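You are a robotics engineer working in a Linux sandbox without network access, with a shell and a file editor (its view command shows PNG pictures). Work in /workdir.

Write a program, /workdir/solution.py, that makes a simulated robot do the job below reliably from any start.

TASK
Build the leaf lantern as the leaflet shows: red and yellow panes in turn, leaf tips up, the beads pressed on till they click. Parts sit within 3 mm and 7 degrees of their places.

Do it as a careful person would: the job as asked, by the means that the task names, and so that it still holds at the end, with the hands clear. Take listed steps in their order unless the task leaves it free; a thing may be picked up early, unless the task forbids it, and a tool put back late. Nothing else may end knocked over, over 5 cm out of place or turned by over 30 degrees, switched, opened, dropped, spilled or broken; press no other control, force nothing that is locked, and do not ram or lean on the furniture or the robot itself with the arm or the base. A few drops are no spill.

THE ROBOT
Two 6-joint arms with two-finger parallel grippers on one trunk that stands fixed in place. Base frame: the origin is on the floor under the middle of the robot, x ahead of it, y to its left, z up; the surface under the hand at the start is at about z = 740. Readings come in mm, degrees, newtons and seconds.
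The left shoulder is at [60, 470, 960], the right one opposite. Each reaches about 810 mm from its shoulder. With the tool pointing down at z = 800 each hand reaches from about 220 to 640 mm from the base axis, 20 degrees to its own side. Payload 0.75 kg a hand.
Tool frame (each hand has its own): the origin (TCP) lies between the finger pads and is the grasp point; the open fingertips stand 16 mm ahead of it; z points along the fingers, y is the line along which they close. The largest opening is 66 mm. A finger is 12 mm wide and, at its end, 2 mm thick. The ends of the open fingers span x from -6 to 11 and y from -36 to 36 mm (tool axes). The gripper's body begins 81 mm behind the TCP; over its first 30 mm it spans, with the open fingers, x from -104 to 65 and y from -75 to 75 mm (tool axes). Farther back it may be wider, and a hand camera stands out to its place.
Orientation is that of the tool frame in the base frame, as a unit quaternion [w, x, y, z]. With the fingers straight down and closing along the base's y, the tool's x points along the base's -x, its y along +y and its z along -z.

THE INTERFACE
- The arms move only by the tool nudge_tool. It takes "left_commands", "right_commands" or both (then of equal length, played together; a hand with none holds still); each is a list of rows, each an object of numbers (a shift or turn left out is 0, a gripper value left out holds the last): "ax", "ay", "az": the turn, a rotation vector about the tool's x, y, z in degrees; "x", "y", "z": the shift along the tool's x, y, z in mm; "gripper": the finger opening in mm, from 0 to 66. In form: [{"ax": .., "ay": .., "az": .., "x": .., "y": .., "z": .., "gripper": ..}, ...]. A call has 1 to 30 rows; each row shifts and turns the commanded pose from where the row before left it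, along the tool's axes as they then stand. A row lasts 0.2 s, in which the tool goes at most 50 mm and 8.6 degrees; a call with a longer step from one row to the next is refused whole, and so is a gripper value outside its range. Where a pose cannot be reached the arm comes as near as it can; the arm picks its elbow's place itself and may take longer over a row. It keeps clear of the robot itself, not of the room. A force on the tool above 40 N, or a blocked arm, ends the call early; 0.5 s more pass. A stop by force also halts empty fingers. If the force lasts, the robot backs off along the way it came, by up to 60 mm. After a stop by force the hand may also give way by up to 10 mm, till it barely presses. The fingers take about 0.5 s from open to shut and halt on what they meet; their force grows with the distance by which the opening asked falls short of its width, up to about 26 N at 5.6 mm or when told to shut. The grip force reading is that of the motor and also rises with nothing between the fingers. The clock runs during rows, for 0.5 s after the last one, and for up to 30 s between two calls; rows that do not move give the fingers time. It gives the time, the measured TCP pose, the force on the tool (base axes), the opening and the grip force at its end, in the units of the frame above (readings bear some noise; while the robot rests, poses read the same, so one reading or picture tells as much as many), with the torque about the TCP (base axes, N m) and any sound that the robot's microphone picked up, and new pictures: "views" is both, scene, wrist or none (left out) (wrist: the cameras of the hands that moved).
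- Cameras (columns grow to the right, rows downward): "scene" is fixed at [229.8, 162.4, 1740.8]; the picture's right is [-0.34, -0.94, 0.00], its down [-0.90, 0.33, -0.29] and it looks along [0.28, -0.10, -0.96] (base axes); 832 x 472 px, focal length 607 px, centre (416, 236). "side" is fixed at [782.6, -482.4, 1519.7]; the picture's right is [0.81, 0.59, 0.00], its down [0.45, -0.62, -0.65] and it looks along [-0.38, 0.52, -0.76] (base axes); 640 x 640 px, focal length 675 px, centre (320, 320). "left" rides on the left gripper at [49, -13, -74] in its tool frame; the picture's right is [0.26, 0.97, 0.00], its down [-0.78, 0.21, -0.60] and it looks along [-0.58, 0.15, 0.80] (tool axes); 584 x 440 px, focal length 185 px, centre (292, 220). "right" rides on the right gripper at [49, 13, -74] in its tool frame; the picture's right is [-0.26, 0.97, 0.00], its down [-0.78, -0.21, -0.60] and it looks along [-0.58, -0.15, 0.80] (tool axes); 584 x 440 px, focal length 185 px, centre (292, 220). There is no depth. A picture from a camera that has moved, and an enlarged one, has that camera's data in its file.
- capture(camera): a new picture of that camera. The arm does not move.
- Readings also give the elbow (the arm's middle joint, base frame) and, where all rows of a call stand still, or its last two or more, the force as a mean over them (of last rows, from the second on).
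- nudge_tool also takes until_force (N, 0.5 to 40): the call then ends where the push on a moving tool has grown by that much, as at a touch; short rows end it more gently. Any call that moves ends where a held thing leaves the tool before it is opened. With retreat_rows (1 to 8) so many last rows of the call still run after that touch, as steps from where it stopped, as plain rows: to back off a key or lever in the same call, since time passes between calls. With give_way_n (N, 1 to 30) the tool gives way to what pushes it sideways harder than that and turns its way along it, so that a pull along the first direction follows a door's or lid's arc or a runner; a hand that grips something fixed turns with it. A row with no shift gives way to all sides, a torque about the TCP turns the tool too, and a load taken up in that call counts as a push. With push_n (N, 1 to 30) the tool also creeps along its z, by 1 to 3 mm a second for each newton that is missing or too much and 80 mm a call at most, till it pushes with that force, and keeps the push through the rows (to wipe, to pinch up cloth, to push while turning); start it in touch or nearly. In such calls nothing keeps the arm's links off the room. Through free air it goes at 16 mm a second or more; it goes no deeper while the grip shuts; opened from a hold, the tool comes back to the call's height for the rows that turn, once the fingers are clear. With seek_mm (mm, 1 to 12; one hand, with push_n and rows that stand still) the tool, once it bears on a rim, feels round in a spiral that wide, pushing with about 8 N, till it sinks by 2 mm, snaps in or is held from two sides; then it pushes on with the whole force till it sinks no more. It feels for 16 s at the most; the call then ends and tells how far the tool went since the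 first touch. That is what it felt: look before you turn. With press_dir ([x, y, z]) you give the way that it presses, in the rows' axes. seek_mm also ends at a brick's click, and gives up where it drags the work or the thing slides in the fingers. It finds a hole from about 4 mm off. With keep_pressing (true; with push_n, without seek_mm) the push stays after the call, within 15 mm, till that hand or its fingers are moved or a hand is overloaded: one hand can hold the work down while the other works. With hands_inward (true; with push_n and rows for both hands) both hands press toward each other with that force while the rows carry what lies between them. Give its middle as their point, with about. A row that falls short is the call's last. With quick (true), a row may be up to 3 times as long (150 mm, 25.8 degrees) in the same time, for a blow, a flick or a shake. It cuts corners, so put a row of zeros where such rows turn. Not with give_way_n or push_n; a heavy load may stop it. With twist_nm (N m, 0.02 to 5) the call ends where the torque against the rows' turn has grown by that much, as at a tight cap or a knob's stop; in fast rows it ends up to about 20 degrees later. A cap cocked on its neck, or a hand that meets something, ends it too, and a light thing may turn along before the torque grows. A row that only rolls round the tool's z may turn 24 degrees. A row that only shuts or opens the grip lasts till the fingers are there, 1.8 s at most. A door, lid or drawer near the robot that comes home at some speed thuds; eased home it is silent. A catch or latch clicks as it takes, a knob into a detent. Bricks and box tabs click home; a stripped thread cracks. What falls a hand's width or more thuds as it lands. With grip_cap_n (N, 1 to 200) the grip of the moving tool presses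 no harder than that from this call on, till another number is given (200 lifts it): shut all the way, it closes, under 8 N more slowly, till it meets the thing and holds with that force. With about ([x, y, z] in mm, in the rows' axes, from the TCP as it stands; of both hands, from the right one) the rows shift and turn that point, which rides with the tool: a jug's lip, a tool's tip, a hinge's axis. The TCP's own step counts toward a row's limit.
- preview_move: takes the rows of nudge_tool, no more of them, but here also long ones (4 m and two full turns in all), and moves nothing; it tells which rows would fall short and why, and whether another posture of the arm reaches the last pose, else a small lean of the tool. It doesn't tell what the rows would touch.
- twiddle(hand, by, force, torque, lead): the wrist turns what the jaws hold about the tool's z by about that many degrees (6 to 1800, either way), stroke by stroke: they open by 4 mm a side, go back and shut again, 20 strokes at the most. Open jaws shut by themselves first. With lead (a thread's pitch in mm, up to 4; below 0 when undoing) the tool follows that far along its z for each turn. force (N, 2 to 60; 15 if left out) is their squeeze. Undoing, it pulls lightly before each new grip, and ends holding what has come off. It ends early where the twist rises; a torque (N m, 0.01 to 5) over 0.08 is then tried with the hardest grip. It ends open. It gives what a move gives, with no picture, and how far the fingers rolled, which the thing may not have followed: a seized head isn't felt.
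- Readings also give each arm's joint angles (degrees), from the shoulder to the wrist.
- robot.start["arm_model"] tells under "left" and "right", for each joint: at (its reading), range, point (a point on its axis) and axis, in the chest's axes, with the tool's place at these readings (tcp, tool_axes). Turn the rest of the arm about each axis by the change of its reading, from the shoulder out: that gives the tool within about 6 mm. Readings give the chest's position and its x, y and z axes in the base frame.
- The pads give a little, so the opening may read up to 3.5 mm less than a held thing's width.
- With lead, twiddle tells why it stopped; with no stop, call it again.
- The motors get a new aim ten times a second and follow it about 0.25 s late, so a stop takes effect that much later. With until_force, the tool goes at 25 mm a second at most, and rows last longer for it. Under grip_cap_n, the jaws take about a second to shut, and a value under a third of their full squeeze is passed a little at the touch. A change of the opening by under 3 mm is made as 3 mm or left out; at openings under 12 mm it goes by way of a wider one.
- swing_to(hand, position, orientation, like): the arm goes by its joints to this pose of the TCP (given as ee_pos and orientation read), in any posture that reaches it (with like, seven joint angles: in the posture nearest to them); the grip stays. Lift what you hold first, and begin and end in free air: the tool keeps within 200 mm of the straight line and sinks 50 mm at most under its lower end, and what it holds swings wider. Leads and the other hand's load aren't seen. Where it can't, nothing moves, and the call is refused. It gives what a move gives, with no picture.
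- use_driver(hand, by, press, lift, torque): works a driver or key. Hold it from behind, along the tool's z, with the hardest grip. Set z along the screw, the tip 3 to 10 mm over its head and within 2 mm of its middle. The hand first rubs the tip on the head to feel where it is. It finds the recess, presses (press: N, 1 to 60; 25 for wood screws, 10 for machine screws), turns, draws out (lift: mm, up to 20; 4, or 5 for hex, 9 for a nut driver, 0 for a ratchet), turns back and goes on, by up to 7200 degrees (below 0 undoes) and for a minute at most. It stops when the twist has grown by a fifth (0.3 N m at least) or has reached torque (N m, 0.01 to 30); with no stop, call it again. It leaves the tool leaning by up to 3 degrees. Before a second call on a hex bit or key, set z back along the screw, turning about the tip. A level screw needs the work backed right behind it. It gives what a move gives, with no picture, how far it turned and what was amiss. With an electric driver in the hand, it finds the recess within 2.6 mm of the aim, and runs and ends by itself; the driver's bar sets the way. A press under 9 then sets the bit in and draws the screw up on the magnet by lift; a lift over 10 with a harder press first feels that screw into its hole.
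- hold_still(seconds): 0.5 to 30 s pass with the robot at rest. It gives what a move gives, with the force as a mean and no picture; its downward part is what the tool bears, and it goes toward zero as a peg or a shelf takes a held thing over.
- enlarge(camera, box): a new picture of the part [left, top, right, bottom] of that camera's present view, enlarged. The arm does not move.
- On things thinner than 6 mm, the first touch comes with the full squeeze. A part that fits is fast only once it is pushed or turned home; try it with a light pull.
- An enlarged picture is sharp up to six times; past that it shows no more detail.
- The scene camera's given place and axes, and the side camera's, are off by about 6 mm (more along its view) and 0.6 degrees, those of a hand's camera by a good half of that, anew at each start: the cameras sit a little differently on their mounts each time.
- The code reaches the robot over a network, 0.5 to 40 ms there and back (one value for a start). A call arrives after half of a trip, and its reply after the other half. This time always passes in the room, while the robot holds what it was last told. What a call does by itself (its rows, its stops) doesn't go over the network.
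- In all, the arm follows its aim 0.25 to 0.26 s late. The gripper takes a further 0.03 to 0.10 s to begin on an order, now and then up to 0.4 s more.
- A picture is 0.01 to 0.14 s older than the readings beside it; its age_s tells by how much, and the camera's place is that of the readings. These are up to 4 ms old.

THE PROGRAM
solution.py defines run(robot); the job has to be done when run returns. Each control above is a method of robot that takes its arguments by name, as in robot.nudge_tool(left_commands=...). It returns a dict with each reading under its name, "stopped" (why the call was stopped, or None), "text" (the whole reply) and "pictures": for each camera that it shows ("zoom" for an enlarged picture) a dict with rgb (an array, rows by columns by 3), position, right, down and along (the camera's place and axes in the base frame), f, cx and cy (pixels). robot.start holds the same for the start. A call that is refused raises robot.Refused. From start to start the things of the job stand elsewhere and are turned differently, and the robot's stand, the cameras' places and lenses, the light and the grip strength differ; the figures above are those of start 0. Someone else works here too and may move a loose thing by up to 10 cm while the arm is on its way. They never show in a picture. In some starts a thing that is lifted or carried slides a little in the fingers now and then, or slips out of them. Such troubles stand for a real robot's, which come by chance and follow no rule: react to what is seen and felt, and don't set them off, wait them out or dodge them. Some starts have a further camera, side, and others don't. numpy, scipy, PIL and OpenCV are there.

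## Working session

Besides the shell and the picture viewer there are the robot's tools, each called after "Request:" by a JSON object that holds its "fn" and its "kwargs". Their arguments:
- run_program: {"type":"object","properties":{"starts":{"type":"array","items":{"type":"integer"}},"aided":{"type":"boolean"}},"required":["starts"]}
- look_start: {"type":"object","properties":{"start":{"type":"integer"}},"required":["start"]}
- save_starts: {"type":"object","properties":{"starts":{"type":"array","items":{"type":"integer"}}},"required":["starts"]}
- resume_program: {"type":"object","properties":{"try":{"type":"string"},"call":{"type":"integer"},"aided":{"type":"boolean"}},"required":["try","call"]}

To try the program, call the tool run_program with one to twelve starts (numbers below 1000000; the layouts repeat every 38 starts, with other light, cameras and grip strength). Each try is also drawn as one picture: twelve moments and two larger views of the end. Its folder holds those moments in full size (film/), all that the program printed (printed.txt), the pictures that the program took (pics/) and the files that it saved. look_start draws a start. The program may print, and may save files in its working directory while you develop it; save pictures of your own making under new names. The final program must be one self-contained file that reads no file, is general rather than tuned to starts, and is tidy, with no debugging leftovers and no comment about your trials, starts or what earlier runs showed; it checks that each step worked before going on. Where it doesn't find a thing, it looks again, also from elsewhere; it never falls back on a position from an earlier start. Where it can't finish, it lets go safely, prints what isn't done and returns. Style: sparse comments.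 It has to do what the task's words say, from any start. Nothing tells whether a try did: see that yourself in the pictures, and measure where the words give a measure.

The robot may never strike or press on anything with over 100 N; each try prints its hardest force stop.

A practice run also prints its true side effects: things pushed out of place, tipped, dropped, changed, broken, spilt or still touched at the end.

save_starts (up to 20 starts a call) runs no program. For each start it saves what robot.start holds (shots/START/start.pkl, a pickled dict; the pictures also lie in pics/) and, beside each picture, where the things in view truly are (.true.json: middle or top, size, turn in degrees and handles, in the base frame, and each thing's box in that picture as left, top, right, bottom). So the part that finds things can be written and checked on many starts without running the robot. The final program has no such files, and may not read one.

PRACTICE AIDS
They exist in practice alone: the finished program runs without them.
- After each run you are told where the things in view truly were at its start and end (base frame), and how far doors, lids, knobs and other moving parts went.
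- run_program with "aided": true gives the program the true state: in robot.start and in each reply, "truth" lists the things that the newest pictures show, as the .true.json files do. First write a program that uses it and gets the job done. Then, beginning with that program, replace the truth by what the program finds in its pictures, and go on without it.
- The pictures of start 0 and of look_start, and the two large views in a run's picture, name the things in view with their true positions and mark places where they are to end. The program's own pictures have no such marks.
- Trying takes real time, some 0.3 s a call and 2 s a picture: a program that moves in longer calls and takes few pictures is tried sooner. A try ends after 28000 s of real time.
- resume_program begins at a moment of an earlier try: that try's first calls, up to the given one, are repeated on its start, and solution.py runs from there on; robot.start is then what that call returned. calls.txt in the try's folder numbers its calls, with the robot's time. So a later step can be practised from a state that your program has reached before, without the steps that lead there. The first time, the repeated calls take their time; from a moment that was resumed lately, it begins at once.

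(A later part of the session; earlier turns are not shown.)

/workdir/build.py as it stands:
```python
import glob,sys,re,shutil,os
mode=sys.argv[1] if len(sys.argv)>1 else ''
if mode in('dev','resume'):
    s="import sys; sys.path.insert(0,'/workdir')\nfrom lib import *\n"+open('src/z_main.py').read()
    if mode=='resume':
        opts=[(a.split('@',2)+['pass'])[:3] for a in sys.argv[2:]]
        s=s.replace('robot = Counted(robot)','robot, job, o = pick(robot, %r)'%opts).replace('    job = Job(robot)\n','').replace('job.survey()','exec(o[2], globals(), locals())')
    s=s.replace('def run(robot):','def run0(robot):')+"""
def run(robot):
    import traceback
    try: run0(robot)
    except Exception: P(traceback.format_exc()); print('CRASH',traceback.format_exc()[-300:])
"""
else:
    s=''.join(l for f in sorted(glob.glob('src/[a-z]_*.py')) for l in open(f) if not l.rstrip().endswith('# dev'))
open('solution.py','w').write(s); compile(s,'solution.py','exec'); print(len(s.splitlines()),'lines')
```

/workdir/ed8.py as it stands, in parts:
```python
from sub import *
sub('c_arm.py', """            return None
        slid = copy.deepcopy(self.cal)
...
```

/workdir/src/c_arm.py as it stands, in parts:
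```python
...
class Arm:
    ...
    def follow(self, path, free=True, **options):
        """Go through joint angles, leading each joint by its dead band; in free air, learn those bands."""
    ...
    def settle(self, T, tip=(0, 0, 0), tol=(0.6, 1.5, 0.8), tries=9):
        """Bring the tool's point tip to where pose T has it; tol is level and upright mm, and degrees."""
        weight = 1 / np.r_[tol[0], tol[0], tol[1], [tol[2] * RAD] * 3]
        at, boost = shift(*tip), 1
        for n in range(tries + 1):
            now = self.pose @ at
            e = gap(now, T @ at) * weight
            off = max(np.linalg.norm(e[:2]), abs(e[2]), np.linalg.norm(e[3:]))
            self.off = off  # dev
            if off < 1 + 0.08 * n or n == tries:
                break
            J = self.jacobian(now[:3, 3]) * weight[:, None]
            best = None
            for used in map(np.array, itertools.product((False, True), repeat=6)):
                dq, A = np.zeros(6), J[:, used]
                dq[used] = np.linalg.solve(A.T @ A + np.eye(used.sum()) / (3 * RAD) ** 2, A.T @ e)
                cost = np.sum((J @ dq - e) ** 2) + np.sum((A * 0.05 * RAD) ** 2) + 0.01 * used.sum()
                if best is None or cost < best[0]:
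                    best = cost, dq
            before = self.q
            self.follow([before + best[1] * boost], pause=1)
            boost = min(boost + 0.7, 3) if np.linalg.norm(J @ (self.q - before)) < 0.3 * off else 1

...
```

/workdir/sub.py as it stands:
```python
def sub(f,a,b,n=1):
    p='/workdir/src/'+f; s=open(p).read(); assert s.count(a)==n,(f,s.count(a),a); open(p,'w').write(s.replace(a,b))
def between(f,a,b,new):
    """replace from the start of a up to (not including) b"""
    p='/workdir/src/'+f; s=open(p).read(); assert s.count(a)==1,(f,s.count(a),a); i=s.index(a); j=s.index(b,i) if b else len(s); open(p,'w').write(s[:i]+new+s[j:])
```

```bash
cd /workdir && cp clean_v1.py solution.py; for d in runs/039*; do echo == $d; grep -E 'TROUBLE|!!|Stopped|SHORT|SLID|miscount|TRIAL|LIES|RESULT|NO ROUTE|could not|^route|grip' $d/log.txt | sed -E 's/\(\(0, 0, [0-9.]+\), //g' | cut -c1-200; done | head -230
```

```text
== runs/039_start190
TRIAL 0 lay at [322.12  57.04   0.35]
route from [ 341.07 -176.71    7.9 ] 0 20.2 [('take', 'r', 0, 60, (2.5, 12.5)), 29, 0, 1), ('rest', 'r', 0, 60, (2.5, 12.5)), 29, 0, 1), ('take', 'l', 0, 90, (2.5, 12.5)), 29, 0, 1), ('fit', 'l', 0, 9
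  grip right 14.2 0.96 [-0.56  0.33 -0.98 -0.08 -0.09  0.04]
route from [ 338.98 -177.21   24.05] 0 17.4 [('rest', 'r', 0, 60, (2.5, 12.5)), 29, 0, 2), ('take', 'l', 0, 90, (2.5, 12.5)), 29, 0, 1), ('fit', 'l', 0, 90, (2.5, 12.5)), 29, 0, 1)]
route from [373.77  11.34   7.9 ] 90 9.6 [('take', 'l', 0, 90, (2.5, 12.5)), 29, 0, 1), ('fit', 'l', 0, 90, (2.5, 12.5)), 29, 0, 1)]
  grip left 13.9 0.48 [-0.02  0.03 -0.14  0.08 -0.47 -0.  ]
route from [373.61  10.68  22.86] 90 8.9 [('fit', 'l', 0, 90, (2.5, 12.5)), 29, 0, 2)]
LIES [321.12  57.76  -1.1 ] gap 2.0 lean 90 axis -52
route from [321.12  57.76  -1.1 ] 90 17.7 [('take', 'l', 0, 110, (2, 15.691495626379186)), 21, 0.0, 0), ('rest', 'l', 0, 110, (2, 15.691495626379186)), 21, 0.0, 0), ('take', 'r', 0, 60, (2.5, 12.5)), 
  grip left 14.2 0.97 [-0.35  0.91 -0.29 -0.29  0.06 -0.16]
route from [321.62  57.51  15.45] 92 11.4 [('rest', 'l', 0, 110, (2, 15.691495626379186)), 21, 0.0, 1), ('take', 'r', 0, 60, (2.5, 12.5)), 29, 0, 0), ('fit', 'r', 0, 60, (2.5, 12.5)), 29, 0, 0)]
route from [373.64  10.23   7.9 ] 90 5.9 [('take', 'r', 0, 60, (2.5, 12.5)), 29, 0, 0), ('fit', 'r', 0, 60, (2.5, 12.5)), 29, 0, 0)]
  grip right 14.1 0.69 [-0.21 -0.    0.66 -0.07  0.05  0.  ]
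route from [373.64  10.08  23.12] 89 2.3 [('fit', 'r', 0, 60, (2.5, 12.5)), 29, 0, 1)]
RESULT True
TRIAL 1 lay at [ 320.46 -113.01    0.35]
route from [373.64  10.08  23.12] 89 14.6 [('rest', 'r', 0, 60, (2.5, 12.5)), 29, 0, 1), ('take', 'r', 0, 105, (2.5, 12.5)), 29, 0, 0), ('fit', 'r', 0, 105, (2.5, 12.5)), 29, 0, 0)]
route from [ 371.57 -147.47    7.9 ] 90 8.3 [('take', 'r', 0, 105, (2.5, 12.5)), 29, 0, 0), ('fit', 'r', 0, 105, (2.5, 12.5)), 29, 0, 0)]
  grip right 14.1 0.75 [0.65 0.26 0.62 0.08 0.06 0.13]
route from [ 371.87 -148.5    24.12] 90 5.7 [('fit', 'r', 0, 105, (2.5, 12.5)), 29, 0, 1)]
LIES [ 319.71 -113.37   -1.1 ] gap 3.4 lean 90 axis 49
route from [ 319.71 -113.37   -1.1 ] 90 18.0 [('take', 'r', 0, 110, (2, 15.691495626379186)), 21, 0.0, 0), ('rest', 'r', 0, 110, (2, 15.691495626379186)), 21, 0.0, 0), ('take', 'l', 0, 60, (2.5, 12.5)
  grip right 13.2 0.72 [ 0.57  0.27 -0.02  0.16  0.1  -0.09]
route from [ 320.08 -114.82   13.44] 90 10.7 [('rest', 'r', 0, 110, (2, 15.691495626379186)), 21, 0.0, 1), ('take', 'l', 0, 60, (2.5, 12.5)), 29, 0, 0), ('fit', 'l', 0, 60, (2.5, 12.5)), 29, 0, 0)]
route from [372.45  11.39   7.9 ] 90 5.9 [('take', 'l', 0, 60, (2.5, 12.5)), 29, 0, 0), ('fit', 'l', 0, 60, (2.5, 12.5)), 29, 0, 0)]
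  grip left 14.2 0.58 [ 0.55  0.01  0.08 -0.17  0.31 -0.1 ]
route from [371.22  11.53  20.22] 89 2.4 [('fit', 'l', 0, 60, (2.5, 12.5)), 29, 0, 1)]
RESULT True
TRIAL 2 lay at [ 320.01 -150.35    0.35]
route from [371.22  11.53  20.22] 89 18.4 [('rest', 'l', 0, 60, (2.5, 12.5)), 29, 0, 2), ('take', 'r', 0, 90, (2.5, 12.5)), 29, 0, 1), ('fit', 'r', 0, 90, (2.5, 12.5)), 29, 0, 1)]
route from [374.53  10.43   7.9 ] 90 10.7 [('take', 'r', 0, 90, (2.5, 12.5)), 29, 0, 1), ('fit', 'r', 0, 90, (2.5, 12.5)), 29, 0, 1)]
  grip right 13.9 0.41 [-0.08  0.09 -0.41 -0.1  -0.03  0.1 ]
route from [375.14  11.81  23.88] 90 9.3 [('fit', 'r', 0, 90, (2.5, 12.5)), 29, 0, 2)]
LIES [ 319.01 -150.7    -1.1 ] gap 4.1 lean 90 axis 111
route from [ 319.01 -150.7    -1.1 ] 90 14.8 [('take', 'r', 0, 50, (2, 17.584683577221842)), 21, 0.0, 0), ('rest', 'r', 0, 50, (2, 17.584683577221842)), 21, 0.0, 0), ('take', 'l', 0, 15, (2.5, 12.5)),
  grip right 13.9 0.68 [ 0.49 -0.43 -0.37 -0.11 -0.07  0.07]
route from [ 319.28 -152.56   11.88] 89 7.5 [('rest', 'r', 0, 50, (2, 17.584683577221842)), 21, 0.0, 1), ('take', 'l', 0, 15, (2.5, 12.5)), 29, 0, 0), ('fit', 'l', 0, 15, (2.5, 12.5)), 29, 0, 0)]
route from [369.72   5.91   7.9 ] 0 1.0 [('take', 'l', 0, 15, (2.5, 12.5)), 29, 0, 0), ('fit', 'l', 0, 15, (2.5, 12.5)), 29, 0, 0)]
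  grip left 14.2 0.67 [ 0.15  0.65 -0.09 -0.35  0.15  0.06]
route from [369.57   5.23  25.97] 1 0.3 [('fit', 'l', 0, 15, (2.5, 12.5)), 29, 0, 1)]
RESULT True
TRIAL 3 lay at [321.96 -80.77   0.35]
route from [369.57   5.23  25.97] 1 26.8 [('rest', 'l', 0, 15, (2.5, 12.5)), 29, 0, 2), ('take', 'r', 0, 60, (2.5, 12.5)), 29, 0, 1), ('rest', 'r', 0, 60, (2.5, 12.5)), 29, 0, 1), ('take', 'r', 0, 90,
route from [372.62  11.27   7.9 ] 0 21.0 [('take', 'r', 0, 60, (2.5, 12.5)), 29, 0, 1), ('rest', 'r', 0, 60, (2.5, 12.5)), 29, 0, 1), ('take', 'r', 0, 90, (2.5, 12.5)), 29, 0, 1), ('fit', 'r', 0, 90, 
  grip right 14.1 1.01 [ 0.29  0.49 -0.53 -0.23 -0.34  0.08]
route from [373.05   9.89  26.15] 1 17.8 [('rest', 'r', 0, 60, (2.5, 12.5)), 29, 0, 2), ('take', 'r', 0, 90, (2.5, 12.5)), 29, 0, 1), ('fit', 'r', 0, 90, (2.5, 12.5)), 29, 0, 1)]
route from [ 373.94 -148.81    7.9 ] 90 10.7 [('take', 'r', 0, 90, (2.5, 12.5)), 29, 0, 1), ('fit', 'r', 0, 90, (2.5, 12.5)), 29, 0, 1)]
  grip right 13.9 0.25 [ 0.11  0.12 -0.24 -0.02 -0.01 -0.16]
route from [ 373.16 -148.4    22.99] 90 9.7 [('fit', 'r', 0, 90, (2.5, 12.5)), 29, 0, 2)]
LIES [320.29 -82.08  -1.1 ] gap 2.9 lean 90 axis 117
route from [320.29 -82.08  -1.1 ] 90 14.4 [('take', 'r', 0, 50, (2, 17.584683577221842)), 21, 0.0, 0), ('rest', 'r', 0, 50, (2, 17.584683577221842)), 21, 0.0, 0), ('take', 'l', 0, 15, (2.5, 12.5)), 29
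  grip right 13.8 0.63 [ 0.05 -0.32  0.51  0.12 -0.32 -0.08]
route from [320.36 -82.21  12.89] 89 7.5 [('rest', 'r', 0, 50, (2, 17.584683577221842)), 21, 0.0, 1), ('take', 'l', 0, 15, (2.5, 12.5)), 29, 0, 0), ('fit', 'l', 0, 15, (2.5, 12.5)), 29, 0, 0)]
route from [371.74  11.1    7.9 ] 0 1.0 [('take', 'l', 0, 15, (2.5, 12.5)), 29, 0, 0), ('fit', 'l', 0, 15, (2.5, 12.5)), 29, 0, 0)]
  grip left 14.2 0.84 [-0.95  0.36 -0.56 -0.33 -0.41 -0.17]
route from [372.6    9.75  21.56] 1 0.3 [('fit', 'l', 0, 15, (2.5, 12.5)), 29, 0, 1)]
RESULT True
TRIAL 4 lay at [ 322.05 -170.03    0.35]
route from [372.6    9.75  21.56] 1 26.7 [('rest', 'l', 0, 15, (2.5, 12.5)), 29, 0, 2), ('take', 'r', 0, 60, (2.5, 12.5)), 29, 0, 1), ('rest', 'r', 0, 60, (2.5, 12.5)), 29, 0, 1), ('take', 'r', 0, 90,
route from [372.89   8.73   7.9 ] 0 21.1 [('take', 'r', 0, 60, (2.5, 12.5)), 29, 0, 1), ('rest', 'r', 0, 60, (2.5, 12.5)), 29, 0, 1), ('take', 'r', 0, 90, (2.5, 12.5)), 29, 0, 1), ('fit', 'r', 0, 90, 
  grip right 14.2 0.97 [ 0.22  0.54 -0.42  0.3   0.13 -0.04]
route from [372.13   9.04  21.49] 1 17.7 [('rest', 'r', 0, 60, (2.5, 12.5)), 29, 0, 2), ('take', 'r', 0, 90, (2.5, 12.5)), 29, 0, 1), ('fit', 'r', 0, 90, (2.5, 12.5)), 29, 0, 1)]
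route from [ 368.83 -149.15    7.9 ] 90 10.4 [('take', 'r', 0, 90, (2.5, 12.5)), 29, 0, 1), ('fit', 'r', 0, 90, (2.5, 12.5)), 29, 0, 1)]
  grip right 14.1 0.62 [-0.5  -0.12 -0.21  0.02 -0.04 -0.12]
route from [ 368.15 -148.89   23.06] 90 9.6 [('fit', 'r', 0, 90, (2.5, 12.5)), 29, 0, 2)]
LIES [ 319.26 -159.88   -1.1 ] gap 3.9 lean 55 axis -154
route from [ 319.26 -159.88   -1.1 ] 55 13.4 [('take', 'r', 0, 50, (2, 17.584683577221842)), 21, 0.0, 0), ('rest', 'r', 0, 50, (2, 17.584683577221842)), 21, 0.0, 0), ('take', 'l', 0, 15, (2.5, 12.5)),
  !! stopped in row 1 (right hand): the force on the tool passed its limit at 40 N (the readings are from after the stop); the commanded pose is now the measured one stops so far: 1, the hardest at 40
  !! None stops so far: 1, the hardest at 40 N
  grip right 13.9 0.29 [-0.26  0.01 -0.08 -0.22 -0.19 -0.02]
  !! None stops so far: 1, the hardest at 40 N
  !! None stops so far: 1, the hardest at 40 N
  !! None stops so far: 1, the hardest at 40 N
route from [ 315.63 -161.73   17.01] 54 8.2 [('rest', 'r', 0, 50, (2, 17.584683577221842)), 21, 0.0, 1), ('take', 'l', 0, 15, (2.5, 12.5)), 29, 0, 0), ('fit', 'l', 0, 15, (2.5, 12.5)), 29, 0, 0)]
  !! None stops so far: 1, the hardest at 40 N
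  !! None stops so far: 1, the hardest at 40 N
  !! None stops so far: 1, the hardest at 40 N
  !! None stops so far: 1, the hardest at 40 N
  !! None stops so far: 1, the hardest at 40 N
  !! None stops so far: 1, the hardest at 40 N
  !! None stops so far: 1, the hardest at 40 N
  !! None stops so far: 1, the hardest at 40 N
  !! None stops so far: 1, the hardest at 40 N
  !! None stops so far: 1, the hardest at 40 N
  !! None stops so far: 1, the hardest at 40 N
route from [371.56  12.14   7.9 ] 180 16.4 [('take', 'r', 0, -135, (2.5, 12.5)), 29, 0, 0), ('rest', 'r', 0, -135, (2.5, 12.5)), 29, 0, 0), ('take', 'r', 0, 60, (2.5, 12.5)), 29, 0, 0), ('fit', 'r', 0
  !! None stops so far: 1, the hardest at 40 N
  !! None stops so far: 1, the hardest at 40 N
  !! None stops so far: 1, the hardest at 40 N
  !! None stops so far: 1, the hardest at 40 N
  !! None stops so far: 1, the hardest at 40 N
  !! None stops so far: 1, the hardest at 40 N
  !! None stops so far: 1, the hardest at 40 N
  grip right 14.1 0.76 [-0.2   0.57 -0.37  0.1   0.03  0.29]
  !! None stops so far: 1, the hardest at 40 N
  !! None stops so far: 1, the hardest at 40 N
  !! None stops so far: 1, the hardest at 40 N
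route from [371.87  10.56  24.46] 179 14.1 [('rest', 'r', 0, -135, (2.5, 12.5)), 29, 0, 1), ('take', 'r', 0, 60, (2.5, 12.5)), 29, 0, 0), ('fit', 'r', 0, 60, (2.5, 12.5)), 29, 0, 0)]
  !! None stops so far: 1, the hardest at 40 N
  !! None stops so far: 1, the hardest at 40 N
  !! None stops so far: 1, the hardest at 40 N
  !! None stops so far: 1, the hardest at 40 N
  !! None stops so far: 1, the hardest at 40 N
  !! None stops so far: 1, the hardest at 40 N
  !! None stops so far: 1, the hardest at 40 N
  !! None stops so far: 1, the hardest at 40 N
route from [ 372.02 -146.96    7.9 ] 90 5.4 [('take', 'r', 0, 60, (2.5, 12.5)), 29, 0, 0), ('fit', 'r', 0, 60, (2.5, 12.5)), 29, 0, 0)]
  !! None stops so far: 1, the hardest at 40 N
  !! None stops so far: 1, the hardest at 40 N
  !! None stops so far: 1, the hardest at 40 N
  !! None stops so far: 1, the hardest at 40 N
  !! None stops so far: 1, the hardest at 40 N
  !! None stops so far: 1, the hardest at 40 N
  !! None stops so far: 1, the hardest at 40 N
  grip right 14.1 0.86 [ 0.41  0.57 -0.86 -0.19  0.36  0.09]
  !! None stops so far: 1, the hardest at 40 N
  !! None stops so far: 1, the hardest at 40 N
route from [ 370.84 -146.13   19.97] 89 2.4 [('fit', 'r', 0, 60, (2.5, 12.5)), 29, 0, 1)]
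RESULT True
  !! None stops so far: 1, the hardest at 40 N
  !! None stops so far: 1, the hardest at 40 N
  !! None stops so far: 1, the hardest at 40 N
  !! None stops so far: 1, the hardest at 40 N
  !! None stops so far: 1, the hardest at 40 N
  !! None stops so far: 1, the hardest at 40 N
  !! None stops so far: 1, the hardest at 40 N
  !! None stops so far: 1, the hardest at 40 N
== runs/039_start193
TRIAL 0 lay at [268.39 -84.33   0.35]
route from [ 607.14 -276.07    7.9 ] 0 24.1 [('take', 'r', 0, 0, (2.5, 12.5)), 29, 0, 0), ('rest', 'r', 0, 0, (2.5, 12.5)), 29, 0, 0), ('take', 'l', 0, 45, (2.5, 12.5)), 29, 0, 0), ('rest', 'l', 0, 45
  grip right 13.9 0.79 [-0.77 -0.09  0.46  0.29 -0.39  0.03]
route from [ 606.12 -277.23   24.11] 1 23.1 [('rest', 'r', 0, 0, (2.5, 12.5)), 29, 0, 1), ('take', 'l', 0, 45, (2.5, 12.5)), 29, 0, 0), ('rest', 'l', 0, 45, (2.5, 12.5)), 29, 0, 0), ('take', 'r', 0, -
route from [321.05  30.7    7.9 ] 0 17.3 [('take', 'l', 0, 45, (2.5, 12.5)), 29, 0, 0), ('rest', 'l', 0, 45, (2.5, 12.5)), 29, 0, 0), ('take', 'r', 0, -75, (2.5, 12.5)), 29, 0, 0), ('fit', 'r', 0, -75
  grip left 14.3 0.77 [-0.58  0.24  0.3   0.09 -0.2   0.13]
route from [319.69  30.44  20.08] 1 14.8 [('rest', 'l', 0, 45, (2.5, 12.5)), 29, 0, 1), ('take', 'r', 0, -75, (2.5, 12.5)), 29, 0, 0), ('fit', 'r', 0, -75, (2.5, 12.5)), 29, 0, 0)]
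route from [321.49 100.73   7.9 ] 90 6.3 [('take', 'r', 0, -75, (2.5, 12.5)), 29, 0, 0), ('fit', 'r', 0, -75, (2.5, 12.5)), 29, 0, 0)]
  grip right 14.3 0.86 [ 0.2  -0.67  0.29 -0.08 -0.09  0.14]
route from [320.36  99.76  22.9 ] 88 5.6 [('fit', 'r', 0, -75, (2.5, 12.5)), 29, 0, 1)]
LIES [268.4  -85.76  -1.1 ] gap 3.8 lean 90 axis 136
route from [268.4  -85.76  -1.1 ] 90 16.2 [('take', 'l', 0, -70, (2, 15.691495626379188)), 21, 0.0, 0), ('rest', 'l', 0, -70, (2, 15.691495626379188)), 21, 0.0, 0), ('take', 'l', 0, 60, (2.5, 12.5)), 
  grip left 13.9 0.85 [-0.14 -0.49 -0.91  0.01 -0.01 -0.  ]
route from [268.05 -86.26  14.4 ] 88 10.9 [('rest', 'l', 0, -70, (2, 15.691495626379188)), 21, 0.0, 1), ('take', 'l', 0, 60, (2.5, 12.5)), 29, 0, 0), ('fit', 'l', 0, 60, (2.5, 12.5)), 29, 0, 0)]
route from [321.76 102.29   7.9 ] 90 12.4 [('take', 'l', 0, 90, (2.5, 12.5)), 29, 0, 0), ('rest', 'l', 0, 90, (2.5, 12.5)), 29, 0, 0), ('take', 'l', 0, 60, (2.5, 12.5)), 29, 0, 0), ('fit', 'l', 0, 60,
  grip left 13.9 0.63 [-0.47 -0.28 -0.62  0.39  0.12 -0.  ]
route from [321.53 102.22  20.45] 89 10.5 [('rest', 'l', 0, 90, (2.5, 12.5)), 29, 0, 1), ('take', 'l', 0, 60, (2.5, 12.5)), 29, 0, 0), ('fit', 'l', 0, 60, (2.5, 12.5)), 29, 0, 0)]
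route from [322.77 102.29   7.9 ] 90 5.4 [('take', 'l', 0, 60, (2.5, 12.5)), 29, 0, 0), ('fit', 'l', 0, 60, (2.5, 12.5)), 29, 0, 0)]
  grip left 13.9 1.17 [ 0.54 -0.01 -1.18 -0.16  0.42 -0.1 ]
route from [321.49 103.59  22.81] 90 2.4 [('fit', 'l', 0, 60, (2.5, 12.5)), 29, 0, 1)]
RESULT True
TRIAL 1 lay at [ 269.55 -191.94    0.35]
route from [321.49 103.59  22.81] 90 18.7 [('rest', 'l', 0, 60, (2.5, 12.5)), 29, 0, 2), ('take', 'r', 0, 90, (2.5, 12.5)), 29, 0, 1), ('fit', 'r', 0, 90, (2.5, 12.5)), 29, 0, 1)]
route from [320.82  31.24   7.9 ] 90 11.3 [('take', 'r', 0, 90, (2.5, 12.5)), 29, 0, 1), ('fit', 'r', 0, 90, (2.5, 12.5)), 29, 0, 1)]
  grip right 13.9 0.61 [-0.41  0.2  -0.58  0.09 -0.06  0.15]
route from [321.12  30.99  20.26] 89 9.9 [('fit', 'r', 0, 90, (2.5, 12.5)), 29, 0, 2)]
LIES [ 270.84 -190.94   -1.1 ] gap 1.3 lean 90 axis -77
route from [ 270.84 -190.94   -1.1 ] 90 18.9 [('take', 'r', 0, 0, (2, 18.3)), 22, 4, 0), ('rest', 'r', 0, 0, (2, 18.3)), 22, 4, 0), ('take', 'r', 0, 60, (2.5, 12.5)), 29, 0, 0), ('fit', 'r', 0, 60, (2
  grip right 15.2 0.73 [-0.34  0.24 -0.55  0.05  0.22 -0.11]
route from [ 272.77 -190.79   15.59] 91 10.3 [('rest', 'r', 0, 0, (2, 18.3)), 22, 4, 1), ('take', 'r', 0, 60, (2.5, 12.5)), 29, 0, 0), ('fit', 'r', 0, 60, (2.5, 12.5)), 29, 0, 0)]
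route from [ 332.08 -177.9     7.9 ] 90 5.3 [('take', 'r', 0, 60, (2.5, 12.5)), 29, 0, 0), ('fit', 'r', 0, 60, (2.5, 12.5)), 29, 0, 0)]
  grip right 14.3 0.61 [ 0.23  0.13  0.6  -0.34  0.06 -0.05]
route from [ 331.65 -177.4    24.25] 89 2.4 [('fit', 'r', 0, 60, (2.5, 12.5)), 29, 0, 1)]
RESULT True
TRIAL 2 lay at [ 271.   -203.82    0.35]
route from [ 331.65 -177.4    24.25] 89 15.0 [('rest', 'r', 0, 60, (2.5, 12.5)), 29, 0, 1), ('take', 'r', 0, 105, (2.5, 12.5)), 29, 0, 0), ('fit', 'r', 0, 105, (2.5, 12.5)), 29, 0, 0)]
route from [ 330.92 -176.67    7.9 ] 90 7.6 [('take', 'r', 0, 105, (2.5, 12.5)), 29, 0, 0), ('fit', 'r', 0, 105, (2.5, 12.5)), 29, 0, 0)]
  grip right 13.9 0.84 [-0.33 -0.15 -0.77 -0.18 -0.02 -0.06]
route from [ 331.39 -176.54   21.86] 90 5.9 [('fit', 'r', 0, 105, (2.5, 12.5)), 29, 0, 1)]
  !! stopped in row 2 (right hand): the force on the tool passed its limit at 42 N (the readings are from after the stop); the commanded pose is now the measured one stops so far: 1, the hardest at 42
  !! None stops so far: 1, the hardest at 42 N
  !! None stops so far: 1, the hardest at 42 N
  !! None stops so far: 1, the hardest at 42 N
  !! None stops so far: 1, the hardest at 42 N
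  !! None stops so far: 1, the hardest at 42 N
  !! None stops so far: 1, the hardest at 42 N
  !! None stops so far: 1, the hardest at 42 N
  !! None stops so far: 1, the hardest at 42 N
  !! None stops so far: 1, the hardest at 42 N
  !! None stops so far: 1, the hardest at 42 N
LIES [ 267.16 -206.89   -1.1 ] gap 5.0 lean 90 axis -30
route from [ 267.16 -206.89   -1.1 ] 90 15.1 [('take', 'r', 0, 90, (2, 14.0)), 21, 0.0, 0), ('rest', 'r', 0, 90, (2, 14.0)), 21, 0.0, 0), ('take', 'r', 0, 60, (2.5, 12.5)), 29, 0, 0), ('fit', 'r', 0, 
  !! None stops so far: 1, the hardest at 42 N
  !! None stops so far: 1, the hardest at 42 N
  !! None stops so far: 1, the hardest at 42 N
  !! None stops so far: 1, the hardest at 42 N
  !! None stops so far: 1, the hardest at 42 N
  !! None stops so far: 1, the hardest at 42 N
  grip right 14.3 0.67 [ 0.2   0.47  0.61  0.   -0.06 -0.34]
  !! None stops so far: 1, the hardest at 42 N
  !! None stops so far: 1, the hardest at 42 N
route from [ 267.29 -208.42   13.16] 90 10.2 [('rest', 'r', 0, 90, (2, 14.0)), 21, 0.0, 1), ('take', 'r', 0, 60, (2.5, 12.5)), 29, 0, 0), ('fit', 'r', 0, 60, (2.5, 12.5)), 29, 0, 0)]
  !! None stops so far: 1, the hardest at 42 N
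  !! None stops so far: 1, the hardest at 42 N
  !! None stops so far: 1, the hardest at 42 N
  !! None stops so far: 1, the hardest at 42 N
  !! None stops so far: 1, the hardest at 42 N
  !! None stops so far: 1, the hardest at 42 N
  !! None stops so far: 1, the hardest at 42 N
  !! None stops so far: 1, the hardest at 42 N
  !! None stops so far: 1, the hardest at 42 N
route from [ 331.92 -177.06    7.9 ] 90 5.6 [('take', 'r', 0, 60, (2.5, 12.5)), 29, 0, 0), ('fit', 'r', 0, 60, (2.5, 12.5)), 29, 0, 0)]
  !! None stops so far: 1, the hardest at 42 N
  !! None stops so far: 1, the hardest at 42 N
  !! None stops so far: 1, the hardest at 42 N
  !! None stops so far: 1, the hardest at 42 N
  !! None stops so far: 1, the hardest at 42 N
  !! None stops so far: 1, the hardest at 42 N
  grip right 14.3 0.94 [ 0.13 -0.3  -1.11  0.23  0.33 -0.15]
  !! None stops so far: 1, the hardest at 42 N
  !! None stops so far: 1, the hardest at 42 N
route from [ 332.66 -176.59   21.35] 90 2.4 [('fit', 'r', 0, 60, (2.5, 12.5)), 29, 0, 1)]
RESULT True
TRIAL 3 lay at [ 268.36 -241.3     0.35]
route from [ 332.66 -176.59   21.35] 90 14.6 [('rest', 'r', 0, 60, (2.5, 12.5)), 29, 0, 1), ('take', 'r', 0, -75, (2.5, 12.5)), 29, 0, 0), ('fit', 'r', 0, -75, (2.5, 12.5)), 29, 0, 0)]
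  !! None stops so far: 1, the hardest at 42 N
  !! None stops so far: 1, the hardest at 42 N
  !! None stops so far: 1, the hardest at 42 N
  !! None stops so far: 1, the hardest at 42 N
  !! None stops so far: 1, the hardest at 42 N
  !! None stops so far: 1, the hardest at 42 N
  !! None stops so far: 1, the hardest at 42 N
  !! None stops so far: 1, the hardest at 42 N
  !! None stops so far: 1, the hardest at 42 N
route from [ 330.69 -177.4     7.9 ] 90 7.1 [('take', 'r', 0, -75, (2.5, 12.5)), 29, 0, 0), ('fit', 'r', 0, -75, (2.5, 12.5)), 29, 0, 0)]
  !! None stops so far: 1, the hardest at 42 N
  !! None stops so far: 1, the hardest at 42 N
  !! None stops so far: 1, the hardest at 42 N
  !! None stops so far: 1, the hardest at 42 N
  grip right 14.3 0.66 [-0.34 -0.26 -0.6  -0.11 -0.01 -0.34]
  !! None stops so far: 1, the hardest at 42 N
```

```bash
cd /workdir && sed -i "s/    o=\[l for l in r\['text'\].split('\\\\n') if l.strip() and not l.startswith(('t:',/    o=[l for l in r['text'].split('\\\\n') if l.strip() and not l.startswith(('stops so far','t:',/" lib.py && grep -n "stops so far" lib.py | cut -c1-120; for d in runs/039*; do echo == $d; grep -v '!! None stops' $d/log.txt | grep -E 'TROUBLE|!!|Stopped|SHORT|SLID|miscount|LIES|RESULT|NO ROUTE|could not' | cut -c1-130; done
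```

```text
53:    o=[l for l in r['text'].split('\n') if l.strip() and not l.startswith(('stops so far','t:','left_','right_','ches
== runs/039_start190
LIES [321.12  57.76  -1.1 ] gap 2.0 lean 90 axis -52
RESULT True
LIES [ 319.71 -113.37   -1.1 ] gap 3.4 lean 90 axis 49
RESULT True
LIES [ 319.01 -150.7    -1.1 ] gap 4.1 lean 90 axis 111
RESULT True
LIES [320.29 -82.08  -1.1 ] gap 2.9 lean 90 axis 117
RESULT True
LIES [ 319.26 -159.88   -1.1 ] gap 3.9 lean 55 axis -154
  !! stopped in row 1 (right hand): the force on the tool passed its limit at 40 N (the readings are from after the stop); the com
RESULT True
== runs/039_start193
LIES [268.4  -85.76  -1.1 ] gap 3.8 lean 90 axis 136
RESULT True
LIES [ 270.84 -190.94   -1.1 ] gap 1.3 lean 90 axis -77
RESULT True
  !! stopped in row 2 (right hand): the force on the tool passed its limit at 42 N (the readings are from after the stop); the com
LIES [ 267.16 -206.89   -1.1 ] gap 5.0 lean 90 axis -30
RESULT True
LIES [ 269.34 -240.98   -1.1 ] gap 2.8 lean 90 axis 124
RESULT True
LIES [266.16 -74.58  -1.1 ] gap 6.0 lean 90 axis 93
RESULT True
== runs/039_start196
LIES [ 268.36 -106.72   -1.1 ] gap 3.8 lean 90 axis 62
RESULT True
LIES [ 268.27 -123.92   -1.1 ] gap 3.9 lean 90 axis -145
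RESULT True
LIES [ 270.4  -143.55   -1.1 ] gap 1.7 lean 90 axis -179
RESULT True
LIES [268.83 111.37  -1.1 ] gap 3.3 lean 90 axis 138
RESULT True
LIES [266.06 -41.12  -1.1 ] gap 6.1 lean 90 axis -128
RESULT True
== runs/039_start199
LIES [219.63   6.66  -1.1 ] gap 4.5 lean 90 axis 29
RESULT True
LIES [220.29 -35.48  -1.1 ] gap 3.9 lean 90 axis -9
RESULT True
LIES [221.09 -32.14  -1.1 ] gap 3.1 lean 63 axis -6
RESULT True
  TROUBLE lost the bead is not where it was
LIES [ 219.21 -191.19   -1.1 ] gap 4.9 lean 90 axis 18
  !! stopped in row 2 (right hand): the force on the tool passed its limit at 41 N (the readings are from after the stop); the com
  !! stopped in row 2 (right hand): the force on the tool passed its limit at 41 N (the readings are from after the stop); the com
  !! stopped in row 2 (right hand): the force on the tool passed its limit at 54 N (the readings are from after the stop); the com
  !! stopped in row 2 (right hand): the force on the tool passed its limit at 40 N (the readings are from after the stop); the com
RESULT True
LIES [ 221.85 -145.83   -1.1 ] gap 2.3 lean 90 axis -81
RESULT True
== runs/039_start63
  TROUBLE lost the bead is not where it was
LIES [266.86  35.58  -1.1 ] gap 5.3 lean 90 axis -114
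RESULT True
LIES [268.38  17.46  -1.1 ] gap 3.8 lean 90 axis -79
RESULT True
LIES [269.19 -88.4   -1.1 ] gap 3.0 lean 90 axis -92
RESULT True
  !! None right hand out of reach, approached as far as the arm can: row 1 (row 1: the arm would meet the robot's body; short by 6
  !! None right hand out of reach, approached as far as the arm can: row 1 (row 1: the arm would meet the robot's body; short by 1
LIES [269.22  16.92  -1.1 ] gap 2.9 lean 90 axis 115
RESULT True
LIES [264.13  -6.55  -1.1 ] gap 8.0 lean 90 axis -116
RESULT True
== runs/039_start67
NO ROUTE [595.01 -64.81   7.9 ] 5.711356441053443e-05
could not lay
NO ROUTE [595.01 -64.81   7.9 ] 5.711356441053443e-05
could not lay
LIES [ 268.33 -132.36   -1.1 ] gap 3.8 lean 127 axis 39
RESULT True
LIES [268.55 -71.76  -1.1 ] gap 3.6 lean 90 axis 55
RESULT True
LIES [270.61 -57.12  -1.1 ] gap 1.5 lean 90 axis -93
RESULT True
```

```bash
cd /workdir && for s in 199 190 193; do echo == $s; grep -v '!! None stops' runs/039_start$s/log.txt | grep -v '^    #' | grep -B6 -A4 '!! stopped' | sed -E 's/\(\(0, 0, [0-9.]+\), //g' | cut -c1-170; done; grep -c . runs/039_start199/calls.txt; grep -n -i 'stop' runs/039_start199/calls.txt | head
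```

```text
== 199
  examine [ 219.21 -191.19   -1.1 ] 90 0.65 0.17
LIES [ 219.21 -191.19   -1.1 ] gap 4.9 lean 90 axis 18
checkpoint 601 lies cpu 175 {'swi': (2, 0.36), 'nud': (360, 1.55), 'cap': (135, 0.54), 'enl': (104, 0.46)}
route from [ 219.21 -191.19   -1.1 ] 90 13.4 [('take', 'r', 0, -75, (2.5, 12.5)), 29, 0, 0), ('rest', 'r', 0, -75, (2.5, 12.5)), 29, 0, 0), ('take', 'r', 0, 60, (2.5, 12.
  locate bead [ 0.06  0.12 -0.13  0.16 -0.55  0.39] 0.68 184 True
  locate bead [ 0.03 -0.07 -0.16  0.18 -0.57  0.04] 0.67 184 True
  !! stopped in row 2 (right hand): the force on the tool passed its limit at 41 N (the readings are from after the stop); the commanded pose is now the measured one stop
  !! stopped in row 2 (right hand): the force on the tool passed its limit at 41 N (the readings are from after the stop); the commanded pose is now the measured one stop
  !! stopped in row 2 (right hand): the force on the tool passed its limit at 54 N (the readings are from after the stop); the commanded pose is now the measured one stop
  !! stopped in row 2 (right hand): the force on the tool passed its limit at 40 N (the readings are from after the stop); the commanded pose is now the measured one stop
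  grip right 13.9 5.3 [-1.16  0.53  5.62 -0.09 -0.77 -0.38]
  draw [-0.77 -1.06 -9.26 -0.32  0.2   0.03] 0
  draw [-0.33 -0.16 -3.47 -0.18  0.15  0.07] 0
  draw [-0.37  0.    1.47 -0.08  0.21  0.06] 0
== 190
  examine [ 319.26 -159.88   -1.1 ] 55 0.59 0.33
LIES [ 319.26 -159.88   -1.1 ] gap 3.9 lean 55 axis -154
checkpoint 596 lies cpu 177 {'swi': (2, 0.38), 'nud': (355, 1.49), 'cap': (138, 0.57), 'enl': (101, 0.5)}
route from [ 319.26 -159.88   -1.1 ] 55 13.4 [('take', 'r', 0, 50, (2, 17.584683577221842)), 21, 0.0, 0), ('rest', 'r', 0, 50, (2, 17.584683577221842)), 21, 0.0, 0), ('ta
  locate bead [-0.44  0.28  0.03  0.08 -0.01  3.05] 0.63 176 True
  locate bead [-0.25  0.05  0.01 -0.12  0.16  0.43] 0.6 176 None
  !! stopped in row 1 (right hand): the force on the tool passed its limit at 40 N (the readings are from after the stop); the commanded pose is now the measured one stop
  grip right 13.9 0.29 [-0.26  0.01 -0.08 -0.22 -0.19 -0.02]
  draw [-0.89 -0.27 -9.28 -0.14  0.26  0.  ] 0
  draw [-0.81 -0.53 -3.77 -0.12  0.2  -0.09] 0
  draw [-1.17 -0.47  1.82 -0.22  0.33 -0.27] 0
== 193
  grip right 13.9 0.84 [-0.33 -0.15 -0.77 -0.18 -0.02 -0.06]
  draw [ 0.65  0.27 -8.15  0.11 -0.19  0.1 ] 0
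  draw [-0.02 -0.27 -0.88 -0.26 -0.23  0.1 ] 0
  hold bead [ 0.26 -0.13  0.86  0.01  0.35 -0.07] 0.55 0.55 117 2
route from [ 331.39 -176.54   21.86] 90 5.9 [('fit', 'r', 0, 105, (2.5, 12.5)), 29, 0, 1)]
  hold bead [ 0.08 -0.1   0.12  0.01  0.04 -0.02] 0.64 0.64 119 2
  !! stopped in row 2 (right hand): the force on the tool passed its limit at 42 N (the readings are from after the stop); the commanded pose is now the measured one stop
   cand bead 268.0 -208.0 0 [ 267.63 -206.41   -9.  ] 0 0.43 312
   ends [0.46 0.77 0.43 0.83]
   fallen [ 267. -208.   -3.] [ 268.32 -206.59   -0.47] 151 0.43 0.83
   again [(0.51, array([ 267.63, -206.41,   -1.1 ])), (0.43, array([ 268.32, -206.59,   -0.47]))]
777
```

```bash
cd /workdir && cat > ed9.py <<'EOF'
from sub import *
sub('c_arm.py', """            self.follow([before + best[1] * boost], pause=1)
""", """            if not self.follow([before + best[1] * boost], pause=1):
                break
""")
EOF
python3 ed9.py && python3 build.py && python3 lint.py && cp solution.py clean_v2.py && cp -r src src_bak12 && python3 build.py dev
```

```text
2490 lines
unused top: []
unused attrs: []
unused in offer ['grasp']
undefined: []
long lines []
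dev words []
22 lines
```

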